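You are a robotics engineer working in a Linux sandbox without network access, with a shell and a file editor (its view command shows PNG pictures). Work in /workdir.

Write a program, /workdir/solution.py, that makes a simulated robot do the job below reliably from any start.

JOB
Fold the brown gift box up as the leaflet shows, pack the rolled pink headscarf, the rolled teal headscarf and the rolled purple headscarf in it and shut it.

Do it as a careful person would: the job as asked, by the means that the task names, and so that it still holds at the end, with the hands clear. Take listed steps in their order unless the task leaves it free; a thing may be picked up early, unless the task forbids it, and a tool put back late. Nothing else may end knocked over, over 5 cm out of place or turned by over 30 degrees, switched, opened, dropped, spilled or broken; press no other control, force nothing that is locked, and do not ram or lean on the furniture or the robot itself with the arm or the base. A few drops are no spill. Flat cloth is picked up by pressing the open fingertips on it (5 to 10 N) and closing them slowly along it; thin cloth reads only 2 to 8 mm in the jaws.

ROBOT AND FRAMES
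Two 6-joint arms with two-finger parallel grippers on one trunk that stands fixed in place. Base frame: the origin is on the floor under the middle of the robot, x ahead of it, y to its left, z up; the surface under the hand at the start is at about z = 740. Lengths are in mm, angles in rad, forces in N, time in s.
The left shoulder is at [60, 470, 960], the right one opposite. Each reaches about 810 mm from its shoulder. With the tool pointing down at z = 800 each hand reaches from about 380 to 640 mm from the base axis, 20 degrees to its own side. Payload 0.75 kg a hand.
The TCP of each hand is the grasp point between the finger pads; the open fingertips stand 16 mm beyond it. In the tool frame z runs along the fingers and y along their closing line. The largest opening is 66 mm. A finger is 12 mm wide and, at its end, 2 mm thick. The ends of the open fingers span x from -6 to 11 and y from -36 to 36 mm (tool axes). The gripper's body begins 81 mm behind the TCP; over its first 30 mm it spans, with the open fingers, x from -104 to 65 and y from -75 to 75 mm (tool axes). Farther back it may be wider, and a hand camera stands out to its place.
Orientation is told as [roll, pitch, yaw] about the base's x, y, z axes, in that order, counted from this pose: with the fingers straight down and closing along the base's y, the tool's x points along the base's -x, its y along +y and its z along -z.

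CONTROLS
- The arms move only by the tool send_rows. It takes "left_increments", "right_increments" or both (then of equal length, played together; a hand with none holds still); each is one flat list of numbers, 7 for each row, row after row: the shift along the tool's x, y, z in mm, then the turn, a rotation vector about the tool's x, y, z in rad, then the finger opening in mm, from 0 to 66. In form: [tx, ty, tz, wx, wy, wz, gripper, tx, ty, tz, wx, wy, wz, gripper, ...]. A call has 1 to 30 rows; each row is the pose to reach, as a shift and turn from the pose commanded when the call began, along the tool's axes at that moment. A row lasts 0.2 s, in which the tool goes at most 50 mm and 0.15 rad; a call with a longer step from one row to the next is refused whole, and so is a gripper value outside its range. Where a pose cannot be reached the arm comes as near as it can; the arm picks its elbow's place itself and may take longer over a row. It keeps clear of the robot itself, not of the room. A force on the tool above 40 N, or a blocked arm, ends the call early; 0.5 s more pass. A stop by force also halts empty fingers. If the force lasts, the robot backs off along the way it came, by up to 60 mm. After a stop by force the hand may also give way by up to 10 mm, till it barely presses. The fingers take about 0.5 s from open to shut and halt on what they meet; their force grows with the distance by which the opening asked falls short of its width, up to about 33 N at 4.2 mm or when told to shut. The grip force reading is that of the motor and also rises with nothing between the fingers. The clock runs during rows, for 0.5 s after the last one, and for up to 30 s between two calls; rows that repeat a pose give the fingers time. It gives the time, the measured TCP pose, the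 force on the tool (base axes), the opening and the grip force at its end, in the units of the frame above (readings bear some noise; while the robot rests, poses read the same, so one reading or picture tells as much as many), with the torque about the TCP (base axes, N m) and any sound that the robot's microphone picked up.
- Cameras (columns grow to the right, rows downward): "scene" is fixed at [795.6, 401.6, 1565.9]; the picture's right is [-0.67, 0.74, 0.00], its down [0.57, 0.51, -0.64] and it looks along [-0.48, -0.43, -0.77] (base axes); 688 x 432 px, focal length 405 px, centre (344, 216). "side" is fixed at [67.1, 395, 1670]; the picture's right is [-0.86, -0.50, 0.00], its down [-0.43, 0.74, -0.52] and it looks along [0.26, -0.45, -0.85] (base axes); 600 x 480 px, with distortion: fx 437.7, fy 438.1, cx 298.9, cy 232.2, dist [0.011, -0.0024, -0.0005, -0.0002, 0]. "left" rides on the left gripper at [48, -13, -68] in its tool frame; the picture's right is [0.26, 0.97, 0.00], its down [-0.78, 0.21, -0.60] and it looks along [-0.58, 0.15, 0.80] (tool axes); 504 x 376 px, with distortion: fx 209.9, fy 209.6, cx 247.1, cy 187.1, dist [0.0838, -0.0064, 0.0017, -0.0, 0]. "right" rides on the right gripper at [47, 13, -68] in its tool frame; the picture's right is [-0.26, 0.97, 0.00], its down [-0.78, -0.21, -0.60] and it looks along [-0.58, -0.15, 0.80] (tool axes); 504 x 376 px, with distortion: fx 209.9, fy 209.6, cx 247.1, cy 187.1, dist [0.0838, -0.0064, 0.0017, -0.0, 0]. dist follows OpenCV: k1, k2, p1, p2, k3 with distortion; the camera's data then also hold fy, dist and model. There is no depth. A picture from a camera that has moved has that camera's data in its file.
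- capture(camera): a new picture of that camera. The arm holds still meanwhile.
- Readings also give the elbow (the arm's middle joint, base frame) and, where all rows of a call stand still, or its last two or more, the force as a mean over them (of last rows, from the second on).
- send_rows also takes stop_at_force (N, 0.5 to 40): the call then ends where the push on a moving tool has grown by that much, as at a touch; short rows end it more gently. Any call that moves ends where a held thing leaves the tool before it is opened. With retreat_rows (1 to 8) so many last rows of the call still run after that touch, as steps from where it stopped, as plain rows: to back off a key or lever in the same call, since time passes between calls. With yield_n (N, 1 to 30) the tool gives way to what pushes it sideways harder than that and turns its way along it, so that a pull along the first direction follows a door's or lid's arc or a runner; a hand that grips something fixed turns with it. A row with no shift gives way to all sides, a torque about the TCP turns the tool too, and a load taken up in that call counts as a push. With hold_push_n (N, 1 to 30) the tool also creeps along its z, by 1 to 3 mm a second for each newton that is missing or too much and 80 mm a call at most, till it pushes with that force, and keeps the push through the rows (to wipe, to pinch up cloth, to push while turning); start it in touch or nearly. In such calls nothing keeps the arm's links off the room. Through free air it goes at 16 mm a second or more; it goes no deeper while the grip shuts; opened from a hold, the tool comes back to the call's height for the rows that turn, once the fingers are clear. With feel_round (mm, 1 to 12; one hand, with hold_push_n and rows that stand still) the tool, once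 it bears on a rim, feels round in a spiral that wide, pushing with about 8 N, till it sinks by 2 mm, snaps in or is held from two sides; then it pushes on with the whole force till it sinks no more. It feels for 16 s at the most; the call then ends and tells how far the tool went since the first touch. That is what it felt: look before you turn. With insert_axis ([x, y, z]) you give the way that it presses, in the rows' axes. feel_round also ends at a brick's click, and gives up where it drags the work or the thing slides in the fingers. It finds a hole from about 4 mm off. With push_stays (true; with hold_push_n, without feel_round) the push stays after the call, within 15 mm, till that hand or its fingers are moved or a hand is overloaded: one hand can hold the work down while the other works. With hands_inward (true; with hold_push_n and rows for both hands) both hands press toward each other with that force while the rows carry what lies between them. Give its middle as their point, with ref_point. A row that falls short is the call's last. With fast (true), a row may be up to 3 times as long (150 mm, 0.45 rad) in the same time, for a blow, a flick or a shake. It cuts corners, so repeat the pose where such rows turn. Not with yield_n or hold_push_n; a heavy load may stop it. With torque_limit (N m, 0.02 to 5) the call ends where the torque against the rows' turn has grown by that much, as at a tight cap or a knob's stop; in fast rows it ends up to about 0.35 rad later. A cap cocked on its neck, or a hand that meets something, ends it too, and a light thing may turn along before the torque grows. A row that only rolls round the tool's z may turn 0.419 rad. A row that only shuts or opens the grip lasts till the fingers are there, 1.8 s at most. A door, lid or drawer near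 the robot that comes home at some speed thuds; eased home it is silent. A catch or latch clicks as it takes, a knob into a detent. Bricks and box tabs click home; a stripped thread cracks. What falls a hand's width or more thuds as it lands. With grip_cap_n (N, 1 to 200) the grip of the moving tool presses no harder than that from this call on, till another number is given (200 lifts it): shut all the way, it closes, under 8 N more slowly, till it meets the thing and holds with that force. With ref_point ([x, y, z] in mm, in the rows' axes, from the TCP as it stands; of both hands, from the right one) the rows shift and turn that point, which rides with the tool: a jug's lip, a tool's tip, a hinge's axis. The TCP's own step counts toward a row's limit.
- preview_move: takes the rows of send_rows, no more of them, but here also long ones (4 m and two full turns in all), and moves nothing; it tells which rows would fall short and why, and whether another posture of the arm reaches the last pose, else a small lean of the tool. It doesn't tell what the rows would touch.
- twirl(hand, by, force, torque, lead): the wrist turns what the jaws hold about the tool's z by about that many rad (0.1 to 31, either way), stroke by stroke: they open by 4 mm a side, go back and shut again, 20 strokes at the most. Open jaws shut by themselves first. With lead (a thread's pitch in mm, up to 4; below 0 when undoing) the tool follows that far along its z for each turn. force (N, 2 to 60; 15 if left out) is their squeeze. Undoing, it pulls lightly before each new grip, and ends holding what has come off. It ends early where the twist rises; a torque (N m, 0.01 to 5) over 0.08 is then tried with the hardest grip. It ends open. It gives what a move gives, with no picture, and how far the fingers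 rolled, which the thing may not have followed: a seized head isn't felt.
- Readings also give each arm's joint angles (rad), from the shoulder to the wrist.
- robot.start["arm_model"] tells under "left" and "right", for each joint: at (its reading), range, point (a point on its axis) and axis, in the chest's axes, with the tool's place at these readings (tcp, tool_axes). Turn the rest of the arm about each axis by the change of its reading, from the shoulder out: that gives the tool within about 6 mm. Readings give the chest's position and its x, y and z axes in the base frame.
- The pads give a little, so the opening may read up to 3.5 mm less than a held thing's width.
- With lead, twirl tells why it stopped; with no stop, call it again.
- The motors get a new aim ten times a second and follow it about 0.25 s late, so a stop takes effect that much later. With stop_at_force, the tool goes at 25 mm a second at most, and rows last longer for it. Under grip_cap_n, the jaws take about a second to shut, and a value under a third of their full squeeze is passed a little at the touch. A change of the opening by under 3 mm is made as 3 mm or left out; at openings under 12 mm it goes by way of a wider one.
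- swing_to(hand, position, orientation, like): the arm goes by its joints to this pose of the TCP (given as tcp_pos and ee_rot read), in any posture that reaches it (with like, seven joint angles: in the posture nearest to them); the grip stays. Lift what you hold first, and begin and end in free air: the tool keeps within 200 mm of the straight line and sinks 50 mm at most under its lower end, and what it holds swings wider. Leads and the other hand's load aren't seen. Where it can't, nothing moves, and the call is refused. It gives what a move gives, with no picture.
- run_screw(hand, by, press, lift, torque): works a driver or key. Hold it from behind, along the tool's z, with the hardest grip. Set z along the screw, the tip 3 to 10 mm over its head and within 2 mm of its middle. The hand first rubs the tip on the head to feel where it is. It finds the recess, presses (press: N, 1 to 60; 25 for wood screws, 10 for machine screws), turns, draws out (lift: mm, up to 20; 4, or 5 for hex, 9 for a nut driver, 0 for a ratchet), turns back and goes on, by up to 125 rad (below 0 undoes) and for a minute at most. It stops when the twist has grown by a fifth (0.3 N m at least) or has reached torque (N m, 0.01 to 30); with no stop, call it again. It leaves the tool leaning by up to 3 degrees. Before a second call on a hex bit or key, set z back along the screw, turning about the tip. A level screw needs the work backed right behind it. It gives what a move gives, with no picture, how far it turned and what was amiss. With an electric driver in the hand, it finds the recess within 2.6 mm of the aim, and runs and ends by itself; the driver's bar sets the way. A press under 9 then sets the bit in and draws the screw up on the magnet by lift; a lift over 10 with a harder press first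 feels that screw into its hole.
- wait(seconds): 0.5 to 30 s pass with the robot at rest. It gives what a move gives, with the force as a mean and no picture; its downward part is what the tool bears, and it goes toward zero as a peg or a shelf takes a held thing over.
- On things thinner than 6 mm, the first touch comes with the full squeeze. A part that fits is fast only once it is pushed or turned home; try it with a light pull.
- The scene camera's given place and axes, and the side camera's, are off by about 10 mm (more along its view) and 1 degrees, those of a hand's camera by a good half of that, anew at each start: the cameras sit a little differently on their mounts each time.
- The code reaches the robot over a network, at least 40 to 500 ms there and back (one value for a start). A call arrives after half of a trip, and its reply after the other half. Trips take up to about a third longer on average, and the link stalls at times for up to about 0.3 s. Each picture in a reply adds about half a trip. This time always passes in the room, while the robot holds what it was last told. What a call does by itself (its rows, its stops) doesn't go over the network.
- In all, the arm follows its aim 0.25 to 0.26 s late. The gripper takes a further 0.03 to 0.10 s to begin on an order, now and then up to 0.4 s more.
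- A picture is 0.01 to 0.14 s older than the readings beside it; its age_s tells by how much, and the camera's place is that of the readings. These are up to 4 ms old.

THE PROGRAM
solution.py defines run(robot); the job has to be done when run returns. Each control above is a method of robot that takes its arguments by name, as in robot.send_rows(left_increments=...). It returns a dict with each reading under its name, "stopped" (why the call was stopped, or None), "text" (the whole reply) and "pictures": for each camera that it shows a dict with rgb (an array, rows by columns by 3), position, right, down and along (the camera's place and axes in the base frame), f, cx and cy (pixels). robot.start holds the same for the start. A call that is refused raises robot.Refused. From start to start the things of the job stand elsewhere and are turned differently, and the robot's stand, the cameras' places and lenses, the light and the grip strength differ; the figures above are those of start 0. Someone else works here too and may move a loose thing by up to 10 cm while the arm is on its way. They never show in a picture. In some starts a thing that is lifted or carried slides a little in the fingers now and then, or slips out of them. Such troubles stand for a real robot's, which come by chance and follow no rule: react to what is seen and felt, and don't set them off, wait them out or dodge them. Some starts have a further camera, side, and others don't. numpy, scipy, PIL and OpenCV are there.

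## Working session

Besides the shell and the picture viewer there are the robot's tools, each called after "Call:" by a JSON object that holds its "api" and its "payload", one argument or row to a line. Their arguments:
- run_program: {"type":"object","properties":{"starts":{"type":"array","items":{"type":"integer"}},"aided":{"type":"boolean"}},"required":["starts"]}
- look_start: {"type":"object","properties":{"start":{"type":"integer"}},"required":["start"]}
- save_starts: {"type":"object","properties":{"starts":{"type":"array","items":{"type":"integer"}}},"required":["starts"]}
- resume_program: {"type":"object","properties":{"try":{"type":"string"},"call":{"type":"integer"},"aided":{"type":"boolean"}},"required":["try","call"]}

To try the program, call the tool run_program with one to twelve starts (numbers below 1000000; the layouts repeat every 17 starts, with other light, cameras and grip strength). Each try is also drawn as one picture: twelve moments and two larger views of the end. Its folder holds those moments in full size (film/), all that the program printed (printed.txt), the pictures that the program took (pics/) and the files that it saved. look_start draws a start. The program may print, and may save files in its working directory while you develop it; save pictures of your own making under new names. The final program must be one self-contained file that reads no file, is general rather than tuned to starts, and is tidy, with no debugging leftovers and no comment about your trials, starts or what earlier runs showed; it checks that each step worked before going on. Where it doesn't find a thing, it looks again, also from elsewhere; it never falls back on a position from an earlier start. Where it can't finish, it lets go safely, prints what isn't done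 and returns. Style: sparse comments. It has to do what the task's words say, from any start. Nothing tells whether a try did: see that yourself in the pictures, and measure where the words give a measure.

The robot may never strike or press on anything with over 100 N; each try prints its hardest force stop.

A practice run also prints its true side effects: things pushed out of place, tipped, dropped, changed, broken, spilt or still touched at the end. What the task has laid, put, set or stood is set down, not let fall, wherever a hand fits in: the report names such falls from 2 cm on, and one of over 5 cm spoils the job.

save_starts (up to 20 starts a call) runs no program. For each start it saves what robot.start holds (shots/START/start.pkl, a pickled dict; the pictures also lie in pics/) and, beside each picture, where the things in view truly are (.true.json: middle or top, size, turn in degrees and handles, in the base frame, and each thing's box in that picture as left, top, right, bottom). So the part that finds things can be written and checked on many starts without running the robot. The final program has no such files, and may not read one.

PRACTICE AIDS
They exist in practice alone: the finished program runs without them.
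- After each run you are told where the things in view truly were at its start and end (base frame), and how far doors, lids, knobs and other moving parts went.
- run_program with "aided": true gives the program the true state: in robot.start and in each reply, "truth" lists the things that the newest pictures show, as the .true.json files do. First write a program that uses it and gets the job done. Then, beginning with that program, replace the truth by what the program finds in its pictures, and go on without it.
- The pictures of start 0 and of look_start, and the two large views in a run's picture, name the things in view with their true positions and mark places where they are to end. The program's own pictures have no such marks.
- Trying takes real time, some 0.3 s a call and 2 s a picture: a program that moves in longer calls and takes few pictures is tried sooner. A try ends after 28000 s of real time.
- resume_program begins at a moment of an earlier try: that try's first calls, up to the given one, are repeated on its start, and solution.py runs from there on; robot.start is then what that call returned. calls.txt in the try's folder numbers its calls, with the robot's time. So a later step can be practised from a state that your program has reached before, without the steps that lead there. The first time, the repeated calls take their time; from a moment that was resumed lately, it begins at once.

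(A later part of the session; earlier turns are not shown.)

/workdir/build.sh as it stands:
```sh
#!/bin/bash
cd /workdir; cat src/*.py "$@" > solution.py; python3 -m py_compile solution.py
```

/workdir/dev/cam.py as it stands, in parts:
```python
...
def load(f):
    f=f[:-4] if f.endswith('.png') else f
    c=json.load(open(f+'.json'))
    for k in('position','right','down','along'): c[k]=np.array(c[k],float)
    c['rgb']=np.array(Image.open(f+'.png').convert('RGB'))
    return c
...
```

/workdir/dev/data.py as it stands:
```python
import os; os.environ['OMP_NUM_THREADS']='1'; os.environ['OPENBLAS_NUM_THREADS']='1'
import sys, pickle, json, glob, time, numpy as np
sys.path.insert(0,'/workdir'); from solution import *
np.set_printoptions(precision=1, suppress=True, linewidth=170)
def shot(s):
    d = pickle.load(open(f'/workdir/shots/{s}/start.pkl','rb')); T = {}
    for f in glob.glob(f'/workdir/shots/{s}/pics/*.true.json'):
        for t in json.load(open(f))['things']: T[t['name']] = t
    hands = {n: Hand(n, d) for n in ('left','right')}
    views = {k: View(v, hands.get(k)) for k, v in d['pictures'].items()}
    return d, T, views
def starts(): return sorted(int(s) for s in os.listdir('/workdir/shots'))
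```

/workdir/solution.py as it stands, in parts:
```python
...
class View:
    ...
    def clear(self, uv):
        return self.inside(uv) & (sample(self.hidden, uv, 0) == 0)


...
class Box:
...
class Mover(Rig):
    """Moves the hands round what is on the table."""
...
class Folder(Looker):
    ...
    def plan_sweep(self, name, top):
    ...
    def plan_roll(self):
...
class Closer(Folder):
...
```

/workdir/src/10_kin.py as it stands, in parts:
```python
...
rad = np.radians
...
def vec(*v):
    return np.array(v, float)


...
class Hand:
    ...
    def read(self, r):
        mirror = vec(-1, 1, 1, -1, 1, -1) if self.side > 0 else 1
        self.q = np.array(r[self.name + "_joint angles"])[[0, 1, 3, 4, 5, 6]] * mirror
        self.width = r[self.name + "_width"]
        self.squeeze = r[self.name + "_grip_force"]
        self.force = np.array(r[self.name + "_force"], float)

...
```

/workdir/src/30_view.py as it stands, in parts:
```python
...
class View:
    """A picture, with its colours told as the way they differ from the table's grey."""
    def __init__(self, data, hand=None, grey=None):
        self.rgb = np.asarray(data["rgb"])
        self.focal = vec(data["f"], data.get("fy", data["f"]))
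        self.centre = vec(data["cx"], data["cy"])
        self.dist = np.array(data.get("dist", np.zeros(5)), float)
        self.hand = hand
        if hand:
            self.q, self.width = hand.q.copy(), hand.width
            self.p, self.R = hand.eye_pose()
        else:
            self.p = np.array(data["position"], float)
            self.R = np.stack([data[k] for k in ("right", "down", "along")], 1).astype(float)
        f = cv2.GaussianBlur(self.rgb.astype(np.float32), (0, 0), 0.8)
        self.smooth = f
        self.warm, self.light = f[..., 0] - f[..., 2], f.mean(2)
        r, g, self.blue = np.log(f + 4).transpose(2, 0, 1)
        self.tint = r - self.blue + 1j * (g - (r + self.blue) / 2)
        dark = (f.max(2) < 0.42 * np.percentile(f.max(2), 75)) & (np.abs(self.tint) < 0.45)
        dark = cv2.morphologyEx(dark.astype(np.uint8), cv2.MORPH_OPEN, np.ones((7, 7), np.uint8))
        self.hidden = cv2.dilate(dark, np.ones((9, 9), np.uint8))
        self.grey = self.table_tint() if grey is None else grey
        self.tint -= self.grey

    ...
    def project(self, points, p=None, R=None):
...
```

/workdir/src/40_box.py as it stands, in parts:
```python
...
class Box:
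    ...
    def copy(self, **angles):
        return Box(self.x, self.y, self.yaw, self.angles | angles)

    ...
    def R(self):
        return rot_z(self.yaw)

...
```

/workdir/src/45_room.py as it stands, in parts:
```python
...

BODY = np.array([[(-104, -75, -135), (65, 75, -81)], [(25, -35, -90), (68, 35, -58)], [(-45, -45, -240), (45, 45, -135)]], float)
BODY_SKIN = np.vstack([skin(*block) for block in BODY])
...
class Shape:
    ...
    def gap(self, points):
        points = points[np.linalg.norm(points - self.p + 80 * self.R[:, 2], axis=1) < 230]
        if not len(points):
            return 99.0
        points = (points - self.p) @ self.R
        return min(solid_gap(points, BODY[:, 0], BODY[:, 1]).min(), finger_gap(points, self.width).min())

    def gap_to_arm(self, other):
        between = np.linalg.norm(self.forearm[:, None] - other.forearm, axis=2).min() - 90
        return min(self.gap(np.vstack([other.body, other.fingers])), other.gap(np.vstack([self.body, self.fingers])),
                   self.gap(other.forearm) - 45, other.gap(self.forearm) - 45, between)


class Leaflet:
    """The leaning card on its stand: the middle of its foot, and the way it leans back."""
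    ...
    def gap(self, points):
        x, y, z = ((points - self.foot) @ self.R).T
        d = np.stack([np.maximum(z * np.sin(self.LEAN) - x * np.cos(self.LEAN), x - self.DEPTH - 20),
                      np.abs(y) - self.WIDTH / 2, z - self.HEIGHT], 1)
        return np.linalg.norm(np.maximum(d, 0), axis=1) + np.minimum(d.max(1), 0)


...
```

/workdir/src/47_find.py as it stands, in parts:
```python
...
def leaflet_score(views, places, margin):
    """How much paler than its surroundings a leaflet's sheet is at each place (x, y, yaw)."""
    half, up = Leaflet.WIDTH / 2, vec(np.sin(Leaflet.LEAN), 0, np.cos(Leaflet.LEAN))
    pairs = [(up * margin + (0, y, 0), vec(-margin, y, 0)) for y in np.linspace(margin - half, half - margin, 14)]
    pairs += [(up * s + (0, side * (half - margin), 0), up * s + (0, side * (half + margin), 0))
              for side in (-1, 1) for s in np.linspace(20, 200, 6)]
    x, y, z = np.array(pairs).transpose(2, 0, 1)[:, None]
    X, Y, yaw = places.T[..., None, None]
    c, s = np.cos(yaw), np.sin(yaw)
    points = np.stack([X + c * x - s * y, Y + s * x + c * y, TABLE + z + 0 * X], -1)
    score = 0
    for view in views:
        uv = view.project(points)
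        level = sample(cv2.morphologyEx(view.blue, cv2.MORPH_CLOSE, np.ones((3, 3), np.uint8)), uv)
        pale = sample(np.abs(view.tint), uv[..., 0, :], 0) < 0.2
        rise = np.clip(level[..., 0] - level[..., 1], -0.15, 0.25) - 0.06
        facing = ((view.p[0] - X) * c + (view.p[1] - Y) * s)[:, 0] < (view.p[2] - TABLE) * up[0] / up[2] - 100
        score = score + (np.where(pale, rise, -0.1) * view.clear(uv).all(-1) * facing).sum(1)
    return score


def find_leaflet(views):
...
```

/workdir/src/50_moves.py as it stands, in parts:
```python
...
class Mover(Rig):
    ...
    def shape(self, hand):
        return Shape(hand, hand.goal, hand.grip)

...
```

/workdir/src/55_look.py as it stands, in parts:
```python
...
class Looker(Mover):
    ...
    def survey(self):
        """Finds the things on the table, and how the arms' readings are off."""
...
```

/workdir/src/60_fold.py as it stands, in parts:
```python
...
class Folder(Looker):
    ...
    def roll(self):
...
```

Call:
{"api": "run_program", "payload": {
  "starts": [3,13,14],
  "aided": true
}}

```text
start 3: the program ran to its end; ended at 168 s after 79 calls; force stops 0; side effects: none; picture: runs/044_start3/film.png
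truly, at the start (base frame, mm): brown gift box middle [420.0, -2.0, 741.0], turned -22.0 degrees; rolled pink headscarf middle [492.0, 395.0, 752.0], turned -177.0 degrees; brown gift box inside top [421.0, 0.0, 743.0], turned -22.0 degrees; rolled teal headscarf middle [320.0, -252.0, 752.0], turned -74.0 degrees; rolled purple headscarf middle [427.0, -358.0, 752.0], turned -20.0 degrees; brown gift box inner wall middle [363.0, -140.0, 741.0], turned to -0.0 degrees (shut 90.0, open 0.0); brown gift box left side middle [309.0, 44.0, 741.0], turned to 0.0 degrees (shut 90.0, open 0.0); brown gift box wall top middle [374.0, -116.0, 741.0], turned to -0.0 degrees (shut 90.0, open 0.0); brown gift box left back ear middle [345.0, 132.0, 741.0], turned to 0.0 degrees (shut 90.0, open 0.0); brown gift box front wall middle [384.0, -90.0, 741.0], turned to -0.0 degrees (shut 90.0, open 0.0); brown gift box left front ear middle [272.0, -46.0, 741.0], turned to -0.0 degrees (shut 90.0, open 0.0); brown gift box left lid wing middle [391.0, 215.0, 741.0], turned to 0.0 degrees (shut 90.0, open 0.0); brown gift box back wall middle [457.0, 87.0, 741.0], turned to -0.0 degrees (shut 90.0, open 0.0); brown gift box right front ear middle [495.0, -138.0, 741.0], turned to -0.0 degrees (shut 90.0, open 0.0); brown gift box lid middle [491.0, 171.0, 741.0], turned to -0.0 degrees (shut 90.0, open 0.0); brown gift box right side middle [532.0, -48.0, 741.0], turned to 0.0 degrees (shut 90.0, open 0.0)
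truly, at the end (base frame, mm): brown gift box middle [420.0, -2.0, 741.0], turned -22.0 degrees; rolled pink headscarf middle [492.0, 395.0, 752.0], turned -177.0 degrees; brown gift box inside top [421.0, 0.0, 743.0], turned -22.0 degrees; rolled teal headscarf middle [320.0, -252.0, 752.0], turned -74.0 degrees; rolled purple headscarf middle [427.0, -358.0, 752.0], turned -20.0 degrees; brown gift box wall top middle [374.0, -116.0, 741.0], turned to -0.0 degrees (shut 90.0, open 0.0); brown gift box inner wall middle [363.0, -140.0, 741.0], turned to -0.0 degrees (shut 90.0, open 0.0); brown gift box front wall middle [384.0, -90.0, 741.0], turned to -0.0 degrees (shut 90.0, open 0.0); brown gift box right front ear middle [495.0, -138.0, 741.0], turned to -0.0 degrees (shut 90.0, open 0.0); brown gift box left front ear middle [272.0, -46.0, 741.0], turned to -0.0 degrees (shut 90.0, open 0.0); brown gift box right side middle [532.0, -48.0, 741.0], turned to 0.0 degrees (shut 90.0, open 0.0); brown gift box left side middle [309.0, 44.0, 741.0], turned to 0.0 degrees (shut 90.0, open 0.0); brown gift box left back ear middle [345.0, 132.0, 741.0], turned to 0.0 degrees (shut 90.0, open 0.0); brown gift box back wall middle [457.0, 87.0, 741.0], turned to -0.0 degrees (shut 90.0, open 0.0); brown gift box left lid wing middle [391.0, 215.0, 741.0], turned to 0.0 degrees (shut 90.0, open 0.0); brown gift box lid middle [491.0, 171.0, 741.0], turned to -0.0 degrees (shut 90.0, open 0.0)
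truly, parts that move: brown gift box inner wall turns from 90 (shut) to 0 (open) degrees: -0 at the start, -0 to -0 on the way, -0 at the end; brown gift box left side turns from 90 (shut) to 0 (open) degrees: 0 at the start, 0 to 0 on the way, 0 at the end; brown gift box wall top turns from 90 (shut) to 0 (open) degrees: -0 at the start, -0 to -0 on the way, -0 at the end; brown gift box left back ear turns from 90 (shut) to 0 (open) degrees: 0 at the start, 0 to 0 on the way, 0 at the end; brown gift box front wall turns from 90 (shut) to 0 (open) degrees: -0 at the start, -0 to -0 on the way, -0 at the end; brown gift box left front ear turns from 90 (shut) to 0 (open) degrees: -0 at the start, -0 to -0 on the way, -0 at the end; brown gift box left lid wing turns from 90 (shut) to 0 (open) degrees: 0 at the start, 0 to 0 on the way, 0 at the end; brown gift box back wall turns from 90 (shut) to 0 (open) degrees: -0 at the start, -0 to -0 on the way, -0 at the end
calib [0.5 0.6 0.6 0.8 1.  0.4 0.8 0.7 0.6 0.6 0.5 0.6 0.9 0.6 0.8] [420.0, -2.0, 741.0] -22.0  {}
gauge [ 4.7 -0.6 -0.5] pi [ 0.3  1.  -1.5] te [ 0.2  0.5 -0.4] pu [-3.7 -2.2  4.4] leaf [570.  -32.3] -22
MARK surveyed 68

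start 13: the program ran to its end; ended at 135 s after 68 calls; force stops 0; side effects: none; picture: runs/044_start13/film.png
truly, at the start (base frame, mm): brown gift box middle [267.0, -99.0, 741.0], turned -49.0 degrees; rolled pink headscarf middle [332.0, 211.0, 752.0], turned -49.0 degrees; brown gift box inside top [268.0, -98.0, 743.0], turned -49.0 degrees; rolled teal headscarf middle [486.0, -410.0, 752.0], turned 170.0 degrees; rolled purple headscarf middle [355.0, -387.0, 752.0], turned -119.0 degrees; brown gift box back wall middle [339.0, -37.0, 741.0], turned to -0.0 degrees (shut 90.0, open 0.0); brown gift box left back ear middle [260.0, 54.0, 741.0], turned to 0.0 degrees (shut 90.0, open 0.0); brown gift box left side middle [188.0, -7.0, 741.0], turned to 0.0 degrees (shut 90.0, open 0.0); brown gift box lid middle [408.0, 22.0, 741.0], turned to 0.0 degrees (shut 90.0, open 0.0); brown gift box left lid wing middle [339.0, 108.0, 741.0], turned to 0.0 degrees (shut 90.0, open 0.0); brown gift box right back ear middle [417.0, -129.0, 741.0], turned to 0.0 degrees (shut 90.0, open 0.0); brown gift box front wall middle [194.0, -161.0, 741.0], turned to -0.0 degrees (shut 90.0, open 0.0); brown gift box left front ear middle [114.0, -71.0, 741.0], turned to -0.0 degrees (shut 90.0, open 0.0); brown gift box right side middle [345.0, -191.0, 741.0], turned to 0.0 degrees (shut 90.0, open 0.0); brown gift box right lid wing middle [482.0, -59.0, 741.0], turned to 0.0 degrees (shut 90.0, open 0.0); brown gift box wall top middle [173.0, -179.0, 741.0], turned to -0.0 degrees (shut 90.0, open 0.0)
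truly, at the end (base frame, mm): brown gift box middle [267.0, -99.0, 741.0], turned -49.0 degrees; rolled pink headscarf middle [332.0, 211.0, 752.0], turned -49.0 degrees; brown gift box inside top [268.0, -98.0, 743.0], turned -49.0 degrees; rolled teal headscarf middle [486.0, -410.0, 752.0], turned 170.0 degrees; rolled purple headscarf middle [355.0, -387.0, 752.0], turned -119.0 degrees; brown gift box right front ear middle [271.0, -254.0, 741.0], turned to -0.0 degrees (shut 90.0, open 0.0); brown gift box right side middle [345.0, -191.0, 741.0], turned to 0.0 degrees (shut 90.0, open 0.0); brown gift box inner wall middle [153.0, -197.0, 741.0], turned to 0.0 degrees (shut 90.0, open 0.0); brown gift box wall top middle [173.0, -179.0, 741.0], turned to -0.0 degrees (shut 90.0, open 0.0); brown gift box front wall middle [194.0, -161.0, 741.0], turned to -0.0 degrees (shut 90.0, open 0.0); brown gift box left lid wing middle [339.0, 108.0, 741.0], turned to 0.0 degrees (shut 90.0, open 0.0); brown gift box right back ear middle [417.0, -129.0, 741.0], turned to 0.0 degrees (shut 90.0, open 0.0); brown gift box left back ear middle [260.0, 54.0, 741.0], turned to 0.0 degrees (shut 90.0, open 0.0); brown gift box back wall middle [339.0, -37.0, 741.0], turned to -0.0 degrees (shut 90.0, open 0.0); brown gift box lid flap middle [473.0, 78.0, 741.0], turned to 0.0 degrees (shut 90.0, open 0.0); brown gift box left front ear middle [114.0, -71.0, 741.0], turned to -0.0 degrees (shut 90.0, open 0.0)
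truly, parts that move: brown gift box back wall turns from 90 (shut) to 0 (open) degrees: -0 at the start, -0 to -0 on the way, -0 at the end; brown gift box left back ear turns from 90 (shut) to 0 (open) degrees: 0 at the start, 0 to 0 on the way, 0 at the end; brown gift box left side turns from 90 (shut) to 0 (open) degrees: 0 at the start, 0 to 0 on the way, 0 at the end; brown gift box lid turns from 90 (shut) to 0 (open) degrees: 0 at the start, 0 to 0 on the way, 0 at the end; brown gift box left lid wing turns from 90 (shut) to 0 (open) degrees: 0 at the start, 0 to 0 on the way, 0 at the end; brown gift box right back ear turns from 90 (shut) to 0 (open) degrees: 0 at the start, 0 to 0 on the way, 0 at the end; brown gift box front wall turns from 90 (shut) to 0 (open) degrees: -0 at the start, -0 to -0 on the way, -0 at the end; brown gift box left front ear turns from 90 (shut) to 0 (open) degrees: -0 at the start, -0 to -0 on the way, -0 at the end
calib [0.4 0.6 0.9 1.  1.  0.2 0.6 1.3 0.9 0.7 0.3 0.5 0.5] [267.0, -99.0, 741.0] -49.0  {}
gauge [-2.5 -2.5 -0.9] pi [4.7 0.5 1.8] te [-3.1 -2.3  1.1] pu [-1.5 -0.4  3.7] leaf [631.5 -52.7] 4
MARK surveyed 68

start 14: the program ran to its end; ended at 126 s after 68 calls; force stops 0; side effects: none; picture: runs/044_start14/film.png
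truly, at the start (base frame, mm): brown gift box middle [248.0, -14.0, 741.0], turned -10.0 degrees; rolled pink headscarf middle [344.0, 351.0, 752.0], turned 117.0 degrees; brown gift box inside top [249.0, -12.0, 743.0], turned -10.0 degrees; rolled teal headscarf middle [341.0, -264.0, 752.0], turned 95.0 degrees; rolled purple headscarf middle [259.0, -446.0, 752.0], turned 130.0 degrees; brown gift box right back ear middle [384.0, 58.0, 741.0], turned to 0.0 degrees (shut 90.0, open 0.0); brown gift box right side middle [367.0, -35.0, 741.0], turned to 0.0 degrees (shut 90.0, open 0.0); brown gift box back wall middle [265.0, 80.0, 741.0], turned to -0.0 degrees (shut 90.0, open 0.0); brown gift box right lid wing middle [390.0, 153.0, 741.0], turned to 0.0 degrees (shut 90.0, open 0.0); brown gift box lid middle [281.0, 169.0, 741.0], turned to -0.0 degrees (shut 90.0, open 0.0); brown gift box right front ear middle [350.0, -131.0, 741.0], turned to -0.0 degrees (shut 90.0, open 0.0); brown gift box front wall middle [232.0, -108.0, 741.0], turned to -0.0 degrees (shut 90.0, open 0.0); brown gift box left back ear middle [147.0, 101.0, 741.0], turned to 0.0 degrees (shut 90.0, open 0.0); brown gift box wall top middle [227.0, -135.0, 741.0], turned to -0.0 degrees (shut 90.0, open 0.0); brown gift box lid flap middle [296.0, 254.0, 741.0], turned to 0.0 degrees (shut 90.0, open 0.0); leaflet middle [621.0, -90.0, 873.0], turned -72.0 degrees
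truly, at the end (base frame, mm): brown gift box middle [248.0, -14.0, 741.0], turned -10.0 degrees; rolled pink headscarf middle [344.0, 351.0, 752.0], turned 117.0 degrees; brown gift box inside top [249.0, -12.0, 743.0], turned -10.0 degrees; rolled teal headscarf middle [341.0, -264.0, 752.0], turned 95.0 degrees; rolled purple headscarf middle [259.0, -446.0, 752.0], turned 130.0 degrees; brown gift box lid flap middle [296.0, 254.0, 741.0], turned to 0.0 degrees (shut 90.0, open 0.0); brown gift box lid middle [281.0, 169.0, 741.0], turned to -0.0 degrees (shut 90.0, open 0.0); brown gift box left lid wing middle [173.0, 192.0, 741.0], turned to 0.0 degrees (shut 90.0, open 0.0); brown gift box inner wall middle [222.0, -162.0, 741.0], turned to -0.0 degrees (shut 90.0, open 0.0); brown gift box right lid wing middle [390.0, 153.0, 741.0], turned to 0.0 degrees (shut 90.0, open 0.0); brown gift box wall top middle [227.0, -135.0, 741.0], turned to -0.0 degrees (shut 90.0, open 0.0); brown gift box right front ear middle [350.0, -131.0, 741.0], turned to -0.0 degrees (shut 90.0, open 0.0); brown gift box front wall middle [232.0, -108.0, 741.0], turned to -0.0 degrees (shut 90.0, open 0.0); brown gift box back wall middle [265.0, 80.0, 741.0], turned to -0.0 degrees (shut 90.0, open 0.0); brown gift box left back ear middle [147.0, 101.0, 741.0], turned to 0.0 degrees (shut 90.0, open 0.0); brown gift box right back ear middle [384.0, 58.0, 741.0], turned to 0.0 degrees (shut 90.0, open 0.0)
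truly, parts that move: brown gift box right back ear turns from 90 (shut) to 0 (open) degrees: 0 at the start, 0 to 0 on the way, 0 at the end; brown gift box right side turns from 90 (shut) to 0 (open) degrees: 0 at the start, 0 to 0 on the way, 0 at the end; brown gift box back wall turns from 90 (shut) to 0 (open) degrees: -0 at the start, -0 to -0 on the way, -0 at the end; brown gift box right lid wing turns from 90 (shut) to 0 (open) degrees: 0 at the start, 0 to 0 on the way, 0 at the end; brown gift box lid turns from 90 (shut) to 0 (open) degrees: -0 at the start, -0 to -0 on the way, -0 at the end; brown gift box right front ear turns from 90 (shut) to 0 (open) degrees: -0 at the start, -0 to -0 on the way, -0 at the end; brown gift box front wall turns from 90 (shut) to 0 (open) degrees: -0 at the start, -0 to -0 on the way, -0 at the end; brown gift box left back ear turns from 90 (shut) to 0 (open) degrees: 0 at the start, 0 to 0 on the way, 0 at the end
calib [0.4 0.4 0.7 0.8 0.6 0.5 0.6 0.4 0.6 0.7 0.5 0.5 0.4] [248.0, -14.0, 741.0] -10.0  {}
gauge [ 2.9  0.3 -0.1] pi [ 0.2  1.  -0.1] te [ 1.7  0.5 -1.2] pu [ 0.1 -1.   2.3] leaf [397.9 -11. ] -8
MARK surveyed 68
```

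```bash
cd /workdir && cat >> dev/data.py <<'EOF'
def load_views(ds):
    out=[]
    for d in ds:
        v=View(dict(rgb=d['rgb'],f=d['focal'][0],fy=d['focal'][1],cx=d['centre'][0],cy=d['centre'][1],dist=d['dist'],position=d['p'],right=d['R'][:,0],down=d['R'][:,1],along=d['R'][:,2]),None,d['grey'])
        v.hand=d['hand']; v.q=d['q']; v.width=d['width']; out.append(v)
    return out
def poly(im,v,P,col=(255,0,0),closed=True):
    P=np.array(P,float); Q=np.vstack([np.linspace(a,b,12) for a,b in zip(P,np.roll(P,-1,0) if closed else P[1:])])
    ok=(Q-v.p)@v.R[:,2]>20; uv=v.project(Q)*im.shape[1]/v.rgb.shape[1]+(im.shape[1]/v.rgb.shape[1]-1)/2
    for a,b,o in zip(uv,uv[1:],ok[1:]&ok[:-1]):
        if o and abs(a).max()<3000 and abs(b).max()<3000: cv2.line(im,tuple((a*16).astype(int)),tuple((b*16).astype(int)),col,1,cv2.LINE_AA,4)
def draw_leaf(im,v,l,col=(255,0,0)):
    up=vec(np.sin(l.LEAN),0,np.cos(l.LEAN)); poly(im,v,np.array([(0,-210,0),(0,210,0),up*323+(0,210,0),up*323+(0,-210,0)])@l.R.T+l.foot,col)
def sheet(ims,cols,scale=1.,name='/tmp/m.png'):
    h=int(376*scale); w=int(504*scale); M=np.zeros((h*((len(ims)+cols-1)//cols),w*cols,3),np.uint8)
    for i,im in enumerate(ims): M[i//cols*h:i//cols*h+h,i%cols*w:i%cols*w+w]=cv2.resize(im,(w,h),interpolation=cv2.INTER_AREA)
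    cv2.imwrite(name,M[...,::-1])
EOF
./build.sh; cat > /tmp/a.py <<'EOF'
import sys; sys.path.insert(0,'/workdir/dev')
from data import *
ims=[]
for s,ref in ((3,(770,-42,-4)),(14,(530,-119,18))):
    ds,T,b=pickle.load(open(f'runs/044_start{s}/survey.pkl','rb')); V=load_views(ds); l=find_leaflet([v for v in V if v.hand])
    for v in V:
        im=v.rgb.copy(); draw_leaf(im,v,l); draw_leaf(im,v,Leaflet(ref[0],ref[1],rad(ref[2])),(0,255,0)); ims.append(im)
    ims+=[im*0]*(18-len(V))
    P=np.array([(*l.foot[:2],np.arctan2(l.R[1,0],l.R[0,0])),(ref[0],ref[1],rad(ref[2]))])
    for m in (20,12,4): print(m,np.array([leaflet_score([v],P,m) for v in V]).T)
sheet(ims,6,.55)
EOF
python3 /tmp/a.py
```

```text
20 [[ 0.8  1.2  0.   0.9  1.9  0.1  1.1  1.3  1.6  0.8  0.4  0.   0.8  1.4  1.5  0.7  1.5 -0.1]
 [ 0.1  0.4  0.4  1.7  0.5  0.4  0.   0.1  0.8  0.   0.   0.   0.  -0.8  0.   0.   0.8  2.7]]
12 [[ 0.4  1.   0.   0.8  1.6 -0.   1.3  1.2  1.1  0.8  0.2  0.   0.8  1.6  1.5  0.6  0.5 -0.9]
 [-0.1  0.4  0.2  0.3  0.   0.   0.   0.1 -0.2  0.   0.   0.   0.  -0.3  0.1  0.   0.9  2.4]]
4 [[-0.   0.5  0.   0.4  0.9 -0.3  1.2  0.5  0.5  0.5  0.3  0.   0.8  0.6  1.3  0.4 -1.3 -1.2]
 [-0.7 -0.9 -0.2 -1.2 -0.3 -0.3  0.  -0.  -1.2  0.   0.   0.   0.  -0.8 -0.   0.  -0.9  0.7]]
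20 [[ 1.7 -0.2  0.4  2.2 -0.   0.5  1.2  1.2  1.6  1.1  0.6  0.7  0.9  1.4  1.1  1.2  0.6 -0.6]
 [ 1.8  0.8  0.   2.   2.4  1.4  0.   0.4  2.9  0.8  0.   0.   0.5  1.3  0.5  0.  -1.   0.1]]
12 [[ 1.6 -0.1  0.3  1.8 -0.   0.5  1.1  1.1  1.5  1.2  0.5  0.6  0.9  1.1  1.3  1.   0.3 -0.8]
 [ 2.5  0.8  0.   2.8  2.5  1.6  0.   0.8  3.   0.7  0.   0.   0.8  1.6  0.8  0.  -1.4 -1.1]]
4 [[ 0.4 -0.3  0.2  0.6  0.   0.   0.6  0.8  0.8  0.9  0.4  0.4  0.6  0.2  1.2  0.5 -0.7 -0.9]
 [-0.1  0.2 -0.   0.5 -0.1  1.   0.  -0.9  0.3 -0.4 -0.2  0.  -0.3  0.1 -1.   0.  -1.2 -1.7]]
```

View /tmp/m.png

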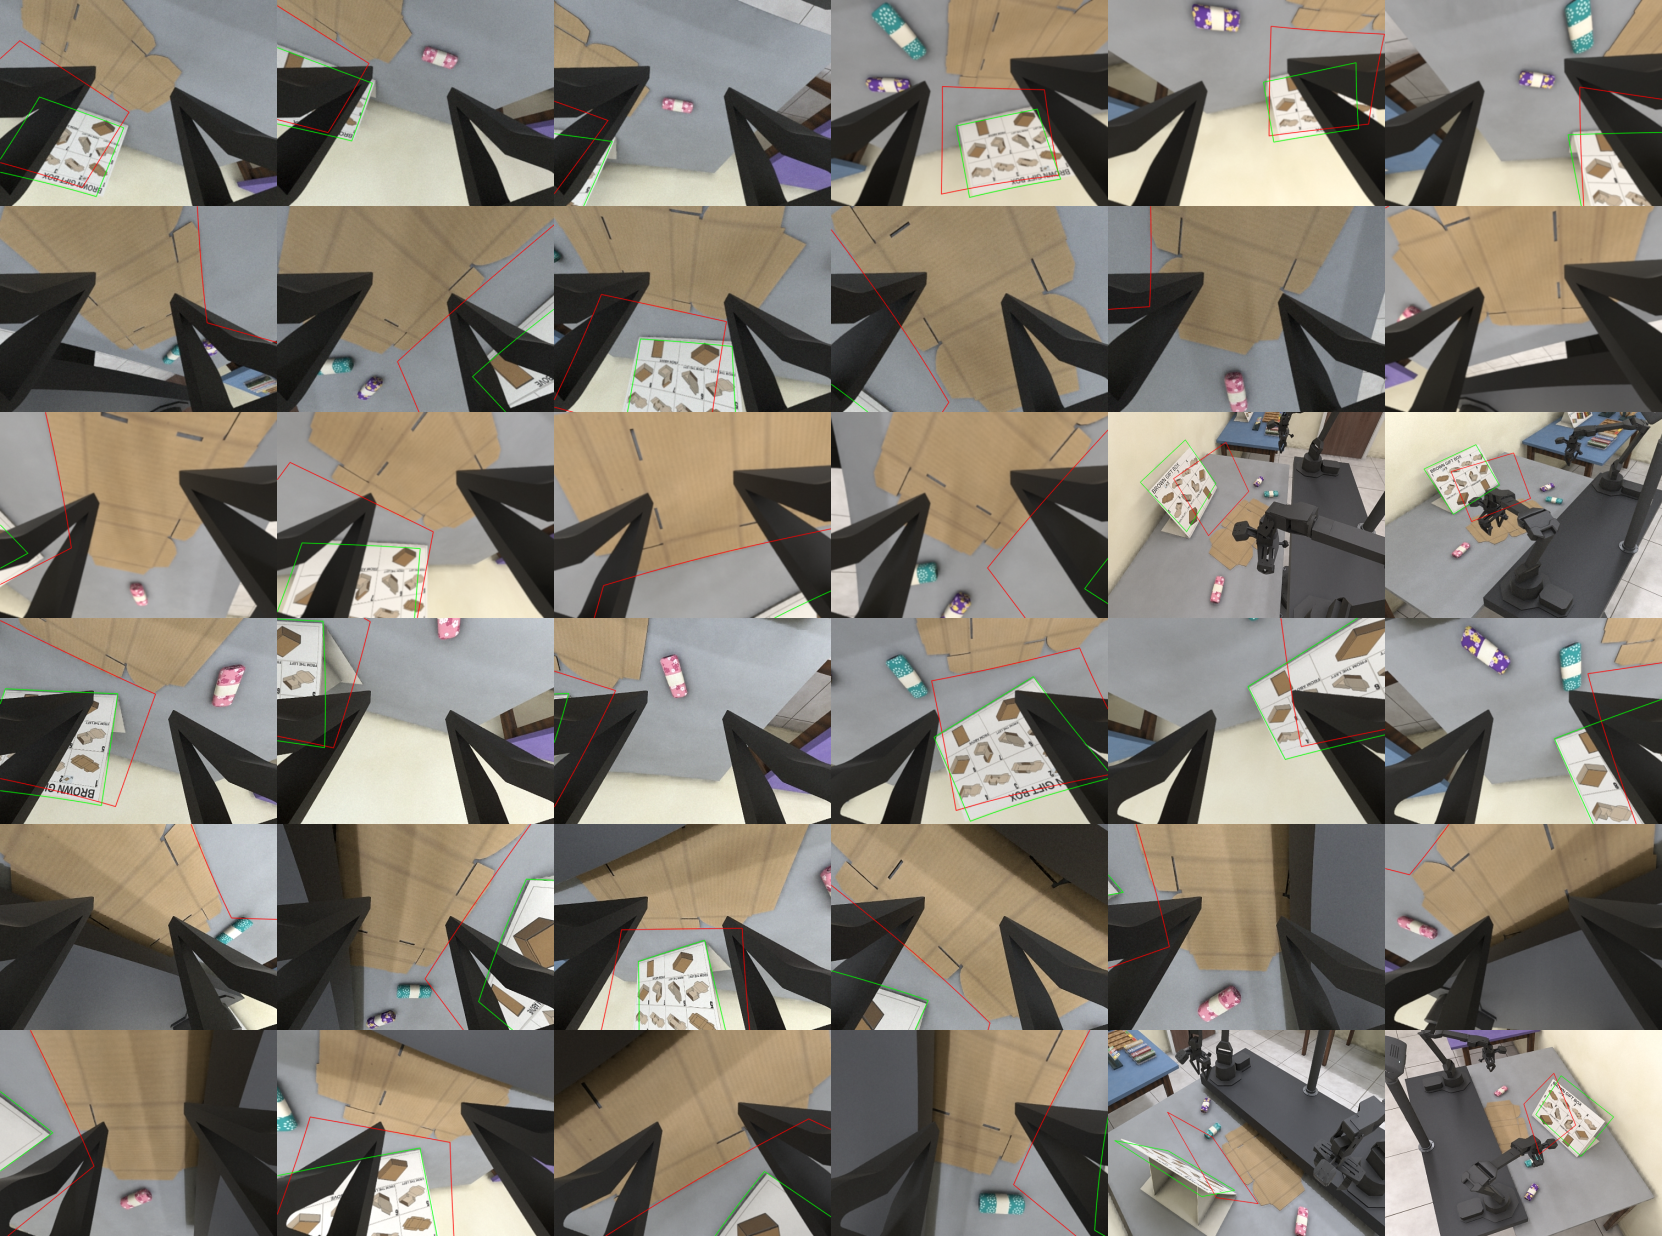

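```bash
cd /workdir && python3 - <<'EOF'
p='src/30_view.py'; s=open(p).read()
s=s.replace('''        r, g, self.blue = np.log(f + 4).transpose(2, 0, 1)
        self.tint = r - self.blue + 1j * (g - (r + self.blue) / 2)''','''        self.red, g, b = np.log(f + 4).transpose(2, 0, 1)
        self.tint = self.red - b + 1j * (g - (self.red + b) / 2)''')
open(p,'w').write(s)
p='src/47_find.py'; s=open(p).read()
s=s.replace('view.blue','view.red').replace('-0.15, 0.25) - 0.06','-0.05, 0.25) - 0.04').replace('np.where(pale, rise, -0.1)','np.where(pale, rise, -0.09)')
open(p,'w').write(s)
EOF
./build.sh; cat > /tmp/a.py <<'EOF'
import sys; sys.path.insert(0,'/workdir/dev')
from data import *
import multiprocessing as mp
f=lambda l: f'{l.foot[0]:.0f},{l.foot[1]:.0f},{np.degrees(np.arctan2(l.R[1,0],l.R[0,0])):.0f}' if l else 'NONE'
for s in (3,13,14):
    ds,T,b=pickle.load(open(f'runs/044_start{s}/survey.pkl','rb')); V=load_views(ds); print(s,f(find_leaflet([v for v in V if v.hand])))
def one(s): return s%17,f(find_leaflet(list(shot(s)[2].values())))
with mp.Pool() as P: r=P.map(one,starts())
print(' | '.join(f'{k}: '+' '.join(o for s,o in r if s==k) for k in range(17)))
ims=[]
for d,(p,R),w in pickle.load(open('runs/044_start3/body.pkl','rb')):
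    v=load_views([d])[0]; im=cv2.resize(v.rgb,None,fx=2,fy=2,interpolation=cv2.INTER_CUBIC); im=(255*(im/255.)**.55).astype(np.uint8)
    a=0 if abs(R[1,0])<.7 else 1
    for z in (0,-50,-81,-111,-135,-200):
        P=np.zeros((2,3)); P[:,2]=z; P[:,a]=(-110,110); poly(im,v,p+P@R.T,(255,0,0),False)
    for x in (-100,-50,0,50,100):
        P=np.zeros((2,3)); P[:,2]=(0,-200); P[:,a]=x; poly(im,v,p+P@R.T,(0,200,0) if x>0 else (0,0,255),False)
    ims.append(im[::-1,::-1][200:752,250:850])
cv2.imwrite('/tmp/m.png',np.vstack([np.hstack(ims[:2]),np.hstack(ims[2:])])[...,::-1])
EOF
python3 /tmp/a.py
```

```text
3 743,-24,-2
13 629,-53,4
14 536,-121,18
0: 646,44,-12 635,53,-13 646,59,-13 | 1: 703,-30,-14 640,-12,-16 647,-26,-15 | 2: 710,12,18 707,34,18 702,3,18 | 3: 776,-47,-2 755,-37,-5 | 4: 685,14,14 676,13,13 | 5: 677,124,13 667,116,12 | 6: 556,97,4 551,91,4 | 7: 633,107,-16 638,67,-22 | 8: 622,-149,-15 651,-151,-16 | 9: 495,-38,5 505,-9,4 | 10: 594,213,-4 585,225,-6 | 11: 529,72,13 542,46,10 | 12: 502,-15,-3 490,-17,-6 | 13: 638,-53,1 628,-46,4 | 14: 531,-118,17 528,-116,19 | 15: 679,-71,-2 655,-76,-4 | 16: 681,-40,-8 691,-112,-11
```

View /tmp/m.png

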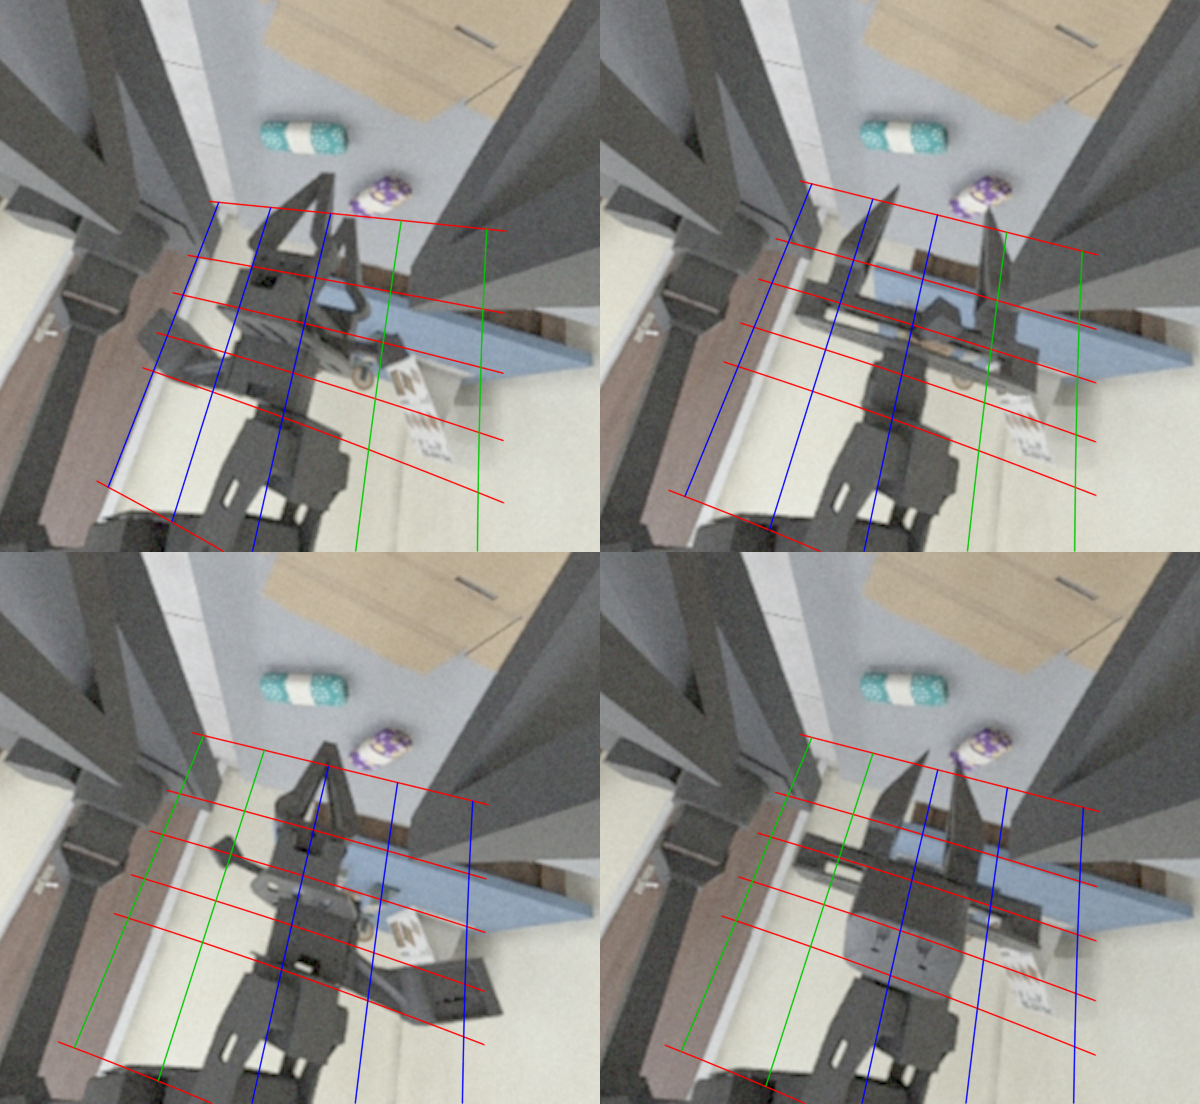

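```bash
cd /workdir && python3 - <<'EOF'
p='src/45_room.py'; s=open(p).read()
s=s.replace('''BODY = np.array([[(-104, -75, -135), (65, 75, -81)], [(25, -35, -90), (68, 35, -58)], [(-45, -45, -240), (45, 45, -135)]], float)''',
'''BODY = np.array([[(-26, -77, -104), (26, 77, -79)], [(-106, -33, -137), (30, 33, -81)],
                 [(25, -28, -100), (66, 28, -58)], [(-42, -42, -240), (42, 42, -135)]], float)''')
open(p,'w').write(s)
EOF
./build.sh; cat > /tmp/a.py <<'EOF'
import sys; sys.path.insert(0,'/workdir/dev')
from data import *
class R: start = pickle.load(open('/workdir/shots/4/start.pkl','rb'))
job = Closer(R)
A={'side+':84,'side-':84,'front ear+':83,'front ear-':83,'back ear+':83,'back ear-':83}
job.box=Box(400,-42,0,A)
import solution
solution.card_room=lambda g: 12+g
def show(m, avoid):
    print(m.hand.name, np.round(m.how) if len(m.how)>2 else (m.how[0], m.how[1][:,2], m.how[1][:,0]), f'cost {m.cost:.1f} room {m.room:.1f} card', np.array([s.gap(avoid) for s in m.shapes]))
o=Mover.rate; last=[]
def rate(self, options, avoid):
    r=o(self,options,avoid); last.append((r,avoid)); return r
Mover.rate=rate
for f in (lambda: job.plan_sweep('top',108), lambda: (job.box.angles.update(top=58), job.plan_roll())[1]):
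    last.clear()
    try: s,w,h=f(); print(s); show(w,last[0][1]); show(h,last[1][1])
    except Failed: print('failed')
    W,H=last[0][0],last[1][0]
    g=sorted(((min(s.gap_to_arm(h.shapes[-1]) for s in w.shapes),i,j) for i,w in enumerate(W[:60]) for j,h in enumerate(H[:40]) if w.hand is not h.hand),reverse=True)
    for x,i,j in g[:1]: print('arm gap',x,np.array([s.gap_to_arm(H[j].shapes[-1]) for s in W[i].shapes])); show(W[i],last[0][1]); show(H[j],last[1][1])
EOF
python3 /tmp/a.py; cat runs/035_start4/printed.txt | cut -c1-200; cat runs/042_start4/printed.txt | cut -c1-200
```

```text
1.545516487776096
right [-18. -28.  -1.  40.  20.  40.] cost 2.5 room 22.0 card [33.3 67.6 63.3 50.1 46.6 35.8 28.7]
left ((-15, -92), array([-0. , -0.7, -0.7]), array([ 0. ,  0.7, -0.7])) cost 5.0 room 9.1 card [9.  3.5]
arm gap 4.8947311925356995 [ 7.6 28.3 34.7 22.6  4.9 12.9 13.2]
right [-18. -15.  -1.  40.  20.  40.] cost 0.4 room 22.0 card [41.4 67.7 64.9 52.5 46.6 36.  28.8]
left ((-15, -92), array([-0. , -0.7, -0.7]), array([ 0. ,  0.7, -0.7])) cost 5.0 room 9.1 card [9.  3.5]
5.078849821202311
right [ 0  0 -1] cost 0.0 room 22.0 card [73.7 36.3 37.3 37.  33.8 33.7 33.1 30.9 27.3]
left ((0, 45), array([-0. , -0.7, -0.7]), array([ 0. ,  0.7, -0.7])) cost 4.0 room 9.1 card [12.7  7.2]
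arm gap 31.13885652492945 [45.5 31.1]
left ((0, 45), array([-0. , -0.7, -0.7]), array([ 0. ,  0.7, -0.7])) cost 4.0 room 9.1 card [12.7  7.2]
right [ 0  0 -1] cost 0.0 room 22.0 card [73.7 36.3 37.3 37.  33.8 33.7 33.1 30.9 27.3]
pried tips [-25.2  82.9  21.6  35.6] w66.1/66 g0 F[ 3.5 -4.6 -4.3] d[-0.3 -2.7] H[-2.4  8.  20.2] [379.0, -10.0, 742.0] 5.0  {'front': 60.4, 'front ear+': 80.4, 'side-': 75.1}
roll [ 0  0 -1] -2 tips [-6.6 62.6 38.1 13.4] w66.1/66 g0 F[-1.5 -2.9  1. ] d[-0.2 -0.2] H[-2.7  3.7 22.1] [379.0, -10.0, 741.0] 5.0  {'front': 27.0, 'front ear+': 76.2}
up tips [-42.2  88.2   2.4  38.8] w66.1/66 g0 F[-4.8 -6.6  1. ] d[ 0.6 -0.3] H[ 1.1  4.3 21.9] [379.0, -11.0, 741.0] 5.0  {'top': 54.1, 'front': 86.8, 'front ear+': 97.4, 'front ear-': 98.9}
66 True tips [-34.2  69.7   1.9  39.7] w46.5/48 g0 F[ 1.2 -2.8 -1.4] d[ 1.  -0.4] H[-3.7  5.7 23.1] [380.0, -11.0, 741.0] 5.0  {'top': 62.3, 'front': 88.3, 'front ear+': 100.3, 'side+': 80.2, 'side-':
90 True tips [-40.9  53.5   0.7  38.7] w43.7/43 g0 F[-1.4 -3.4  2.4] d[ 0.5 -0.9] H[-0.4  2.8 22.7] [380.0, -11.0, 741.0] 5.0  {'top': 81.3, 'inner': 6.7, 'front': 90.6, 'front ear+': 105.1, 'side-': 
60 True tips [-30.8  70.1   3.4  37.2] w47.0/48 g1 F[ 0.  -2.8  3.1] d[ 1.1 -0.6] H[-4.2  1.9 21.9] [380.0, -11.0, 741.0] 5.0  {'top': 62.6, 'inner': 1.8, 'front': 86.6, 'front ear+': 89.3, 'side-': 8
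92 True tips [-40.3  52.1   2.   38.3] w44.0/43 g0 F[-1.3 -3.3  2.2] d[ 0.8 -0.5] H[-1.5  3.3 22.3] [380.0, -11.0, 741.0] 5.0  {'top': 85.1, 'inner': 4.8, 'front': 89.9, 'front ear+': 92.1, 'side-': 8
112 True tips [-39.1  41.5   2.2  39.5] w40.9/39 g0 F[-2.5 -3.2  4.1] d[ 1.5 -0.6] H[-1.   4.8 23.2] [380.0, -11.0, 741.0] 5.0  {'top': 97.3, 'inner': 9.3, 'side-': 90.4, 'side+': 90.2}
136 True tips [-31.3  29.    2.7  33.5] w33.9/34 g0 F[2.3 3.3 6.8] d[ 0.9 -0.7] H[-2.2  3.2 22.8] [380.0, -11.0, 741.0] 5.0  {'top': 98.8, 'inner': 33.7, 'front ear+': 90.0}
150 True tips [-25.6  22.    3.6  26. ] w29.1/28 g2 F[4.1 7.1 3. ] d[ 1.1 -1.4] H[-1.  -0.1 22.1] [380.0, -11.0, 741.0] 5.0  {'inner': 50.0}
-23 17  tips [-23.1  16.6   3.6  21.3] w26.6/27 g2 F[-0.6  3.   3.8] d[ 1.2 -1.1] H[ 1.2  2.8 24.6] [380.0, -11.0, 741.0] 5.0  {'inner': 57.9}
-25 11  tips [-25.2  11.5   4.6  17.7] w30.0/30 g1 F[-3.9 -0.2  5.1] d[ 0.6 -0.7] H[ 1.9  0.1 20.7] [380.0, -11.0, 741.0] 5.0  {}
-26 5  tips [-25.2   4.    7.3  12.1] w33.0/32 g6 F[3.1 8.5 0.1] d[ 1.2 -0.5] H[ 0.8  0.4 22.2] [380.0, -11.0, 741.0] 5.0  {'inner': 60.4, 'top': 97.0}
-22 5  tips [-8.6  8.3  5.4 11.8] w14.0/0 g26 F[-0.4 -1.2  4.3] d[ 1.2 -0.5] H[-1.   1.4 21.8] [380.0, -11.0, 741.0] 5.0  {'inner': 109.9, 'top': 70.2, 'side-': 89.5}
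-20 5  tips [-7.5  7.8  5.  10.4] w12.3/0 g22 F[0.4 6.  4.4] d[ 1.6 -0.6] H[ 1.4 -5.4 21.7] [380.0, -11.0, 741.0] 6.0  {}
down 0.1 200  tips [-8.6  8.7  1.2 10. ] w9.5/0 g25 F[0.2 0.6 5.9] d[ 1.4 -1.1] H[ 0.4 -0.4 22.4] [380.0, -11.0, 741.0] 6.0  {}
down 12 200  tips [-7.7  8.6  2.1  9.9] w9.5/0 g24 F[ 0.3 -2.4 23.3] d[ 1.4 -1.1] H[ 1.5 -2.3 19.6] [380.0, -11.0, 741.0] 6.0  {'inner': 107.6, 'top': 72.6}
down 20 200 heard: click, click tips [-8.3  6.8  5.8 10.2] w14.0/0 g26 F[-3.5 -6.8 32.3] d[ 1.3 -0.5] H[ 1.9 -3.8 20. ] [380.0, -11.0, 741.0] 6.0  {'inner': 99.7, 'top': 80.8}
down 15 12 heard: click, click tips [-8.4  3.9  6.2  7.6] w14.6/0 g12 F[-4.8 -9.  23.7] d[ 1.3 -0.5] H[ 2.3 -2.5 19.8] [380.0, -11.0, 741.0] 6.0  {}
down 10 6 heard: click, click tips [-8.5  3.9  6.3  7.6] w14.8/0 g6 F[ 0.6 -2.3 11.8] d[ 1.3 -0.7] H[ 1.  -2.7 20.1] [380.0, -11.0, 741.0] 6.0  {}
opened tips [-23.8   4.4  38.5  20.4] w63.8/66 g0 F[ 0.2 -5.7 11.8] d[1.2 0.5] H[ 0.5 -1.1 20.6] [380.0, -10.0, 741.0] 6.0  {'inner': 98.1}
end [381.0, -10.0, 742.0] 6.0  {}
MARK rolled 499
close 10 (0, 1) [-0.   0.7 -0.7] w0.0/0 g20 F[ 0.7 -0.9 16. ] [386.0, -103.0, 742.0] 1.0  {'back ear+': 83.9}
100 w7.0/6 g0 F[-1.8  4.9  0.4] d[-1.3 -0.9] H[ 1.3 -3.3 15.1] [386.0, -103.0, 742.0] 1.0  {'lid': 10.3, 'back': 90.5, 'back ear+': 90.0, 'back ear-': 90.0}
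120 w66.1/66 g0 F[0.9 0.4 2.7] d[-1.2 -0.8] H[ 1.2 -0.9 14.4] [386.0, -103.0, 741.0] 1.0  {'lid': 28.7}
140 w66.1/66 g0 F[-1.3  3.5  4.7] d[-0.7 -1.1] H[-0.1 -1.7 15.1] [386.0, -103.0, 741.0] 1.0  {'lid': 49.0}
155 w54.9/52 g0 F[-1.8  4.1  4.5] [386.0, -105.0, 741.0] 1.0  {'lid': 61.9}
155 58 m1.0 1.8 L[2.2 0.1 0.1] w0.0/0 g20 F[ 0.4 -3.3  1.6] [386.0, -105.0, 741.0] 1.0  {'flap': 58.0, 'lid': 64.4}
155 69 m1.8 2.3 L[ 0.9  1.2 -0.6] w0.0/0 g21 F[-1.1 -4.   2.8] [385.0, -105.0, 742.0] 1.0  {'flap': 70.6}
155 80 m1.8 2.0 L[0.4 2.2 0.7] w0.0/0 g20 F[-2.5 -4.4  3.3] [385.0, -106.0, 741.0] 1.0  {'flap': 73.5}
155 91 m1.3 1.8 L[-0.6  5.7  3.1] w0.0/0 g20 F[-3.5 -7.5  4.4] [385.0, -106.0, 741.0] 1.0  {'flap': 86.1, 'back': 88.6, 'lid': 66.3}
155 102 m1.1 2.9 L[2.3 3.3 0.2] w0.0/0 g21 F[-2.1 -8.7  2. ] [386.0, -106.0, 741.0] 1.0  {'flap': 95.9, 'back': 87.5, 'lid': 67.5}
158 102 m1.4 2.6 L[-3.8 10.8  3.2] w0.0/0 g21 F[-0.4 -5.4  2.5] [385.0, -105.0, 741.0] 1.0  {'flap': 99.6, 'lid': 69.8}
161 102 m0.8 2.3 L[-2.5  9.8  2.3] w0.0/0 g20 F[ 0.5 -5.5  1.2] [385.0, -105.0, 741.0] 1.0  {'flap': 101.7, 'lid': 72.3}
164 102 m2.5 1.7 L[-3.2 10.1  1.6] w0.0/0 g21 F[ 0.3 -4.7  0.9] [384.0, -105.0, 741.0] 1.0  {'back': 88.9, 'lid': 74.8}
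167 100 m3.8 1.0 L[ 3.1 -2.   1. ] w0.0/0 g20 F[-0.6 -5.  -0.4] [384.0, -106.0, 741.0] 1.0  {'flap': 100.3, 'back': 90.0, 'lid': 76.0}
off w52.4/52 g1 F[-0.9  0.8  4.2] [384.0, -106.0, 741.0] 1.0  {'back': 86.4, 'lid': 82.9, 'flap': 92.2}
pressed w0.0/0 g21 F[-0.1  2.  10.2] [384.0, -106.0, 741.0] 1.0  {'top': 83.0, 'flap': 82.8, 'back': 87.7, 'lid': 95.2}
left off w0.0/0 g20 F[ 1.1  1.3 10.8] [384.0, -106.0, 741.0] 1.0  {}
free w52.1/52 g0 F[ 3.  -4.  -1.4] [384.0, -106.0, 742.0] 1.0  {}
end [384.0, -106.0, 742.0] 1.0  {}
```

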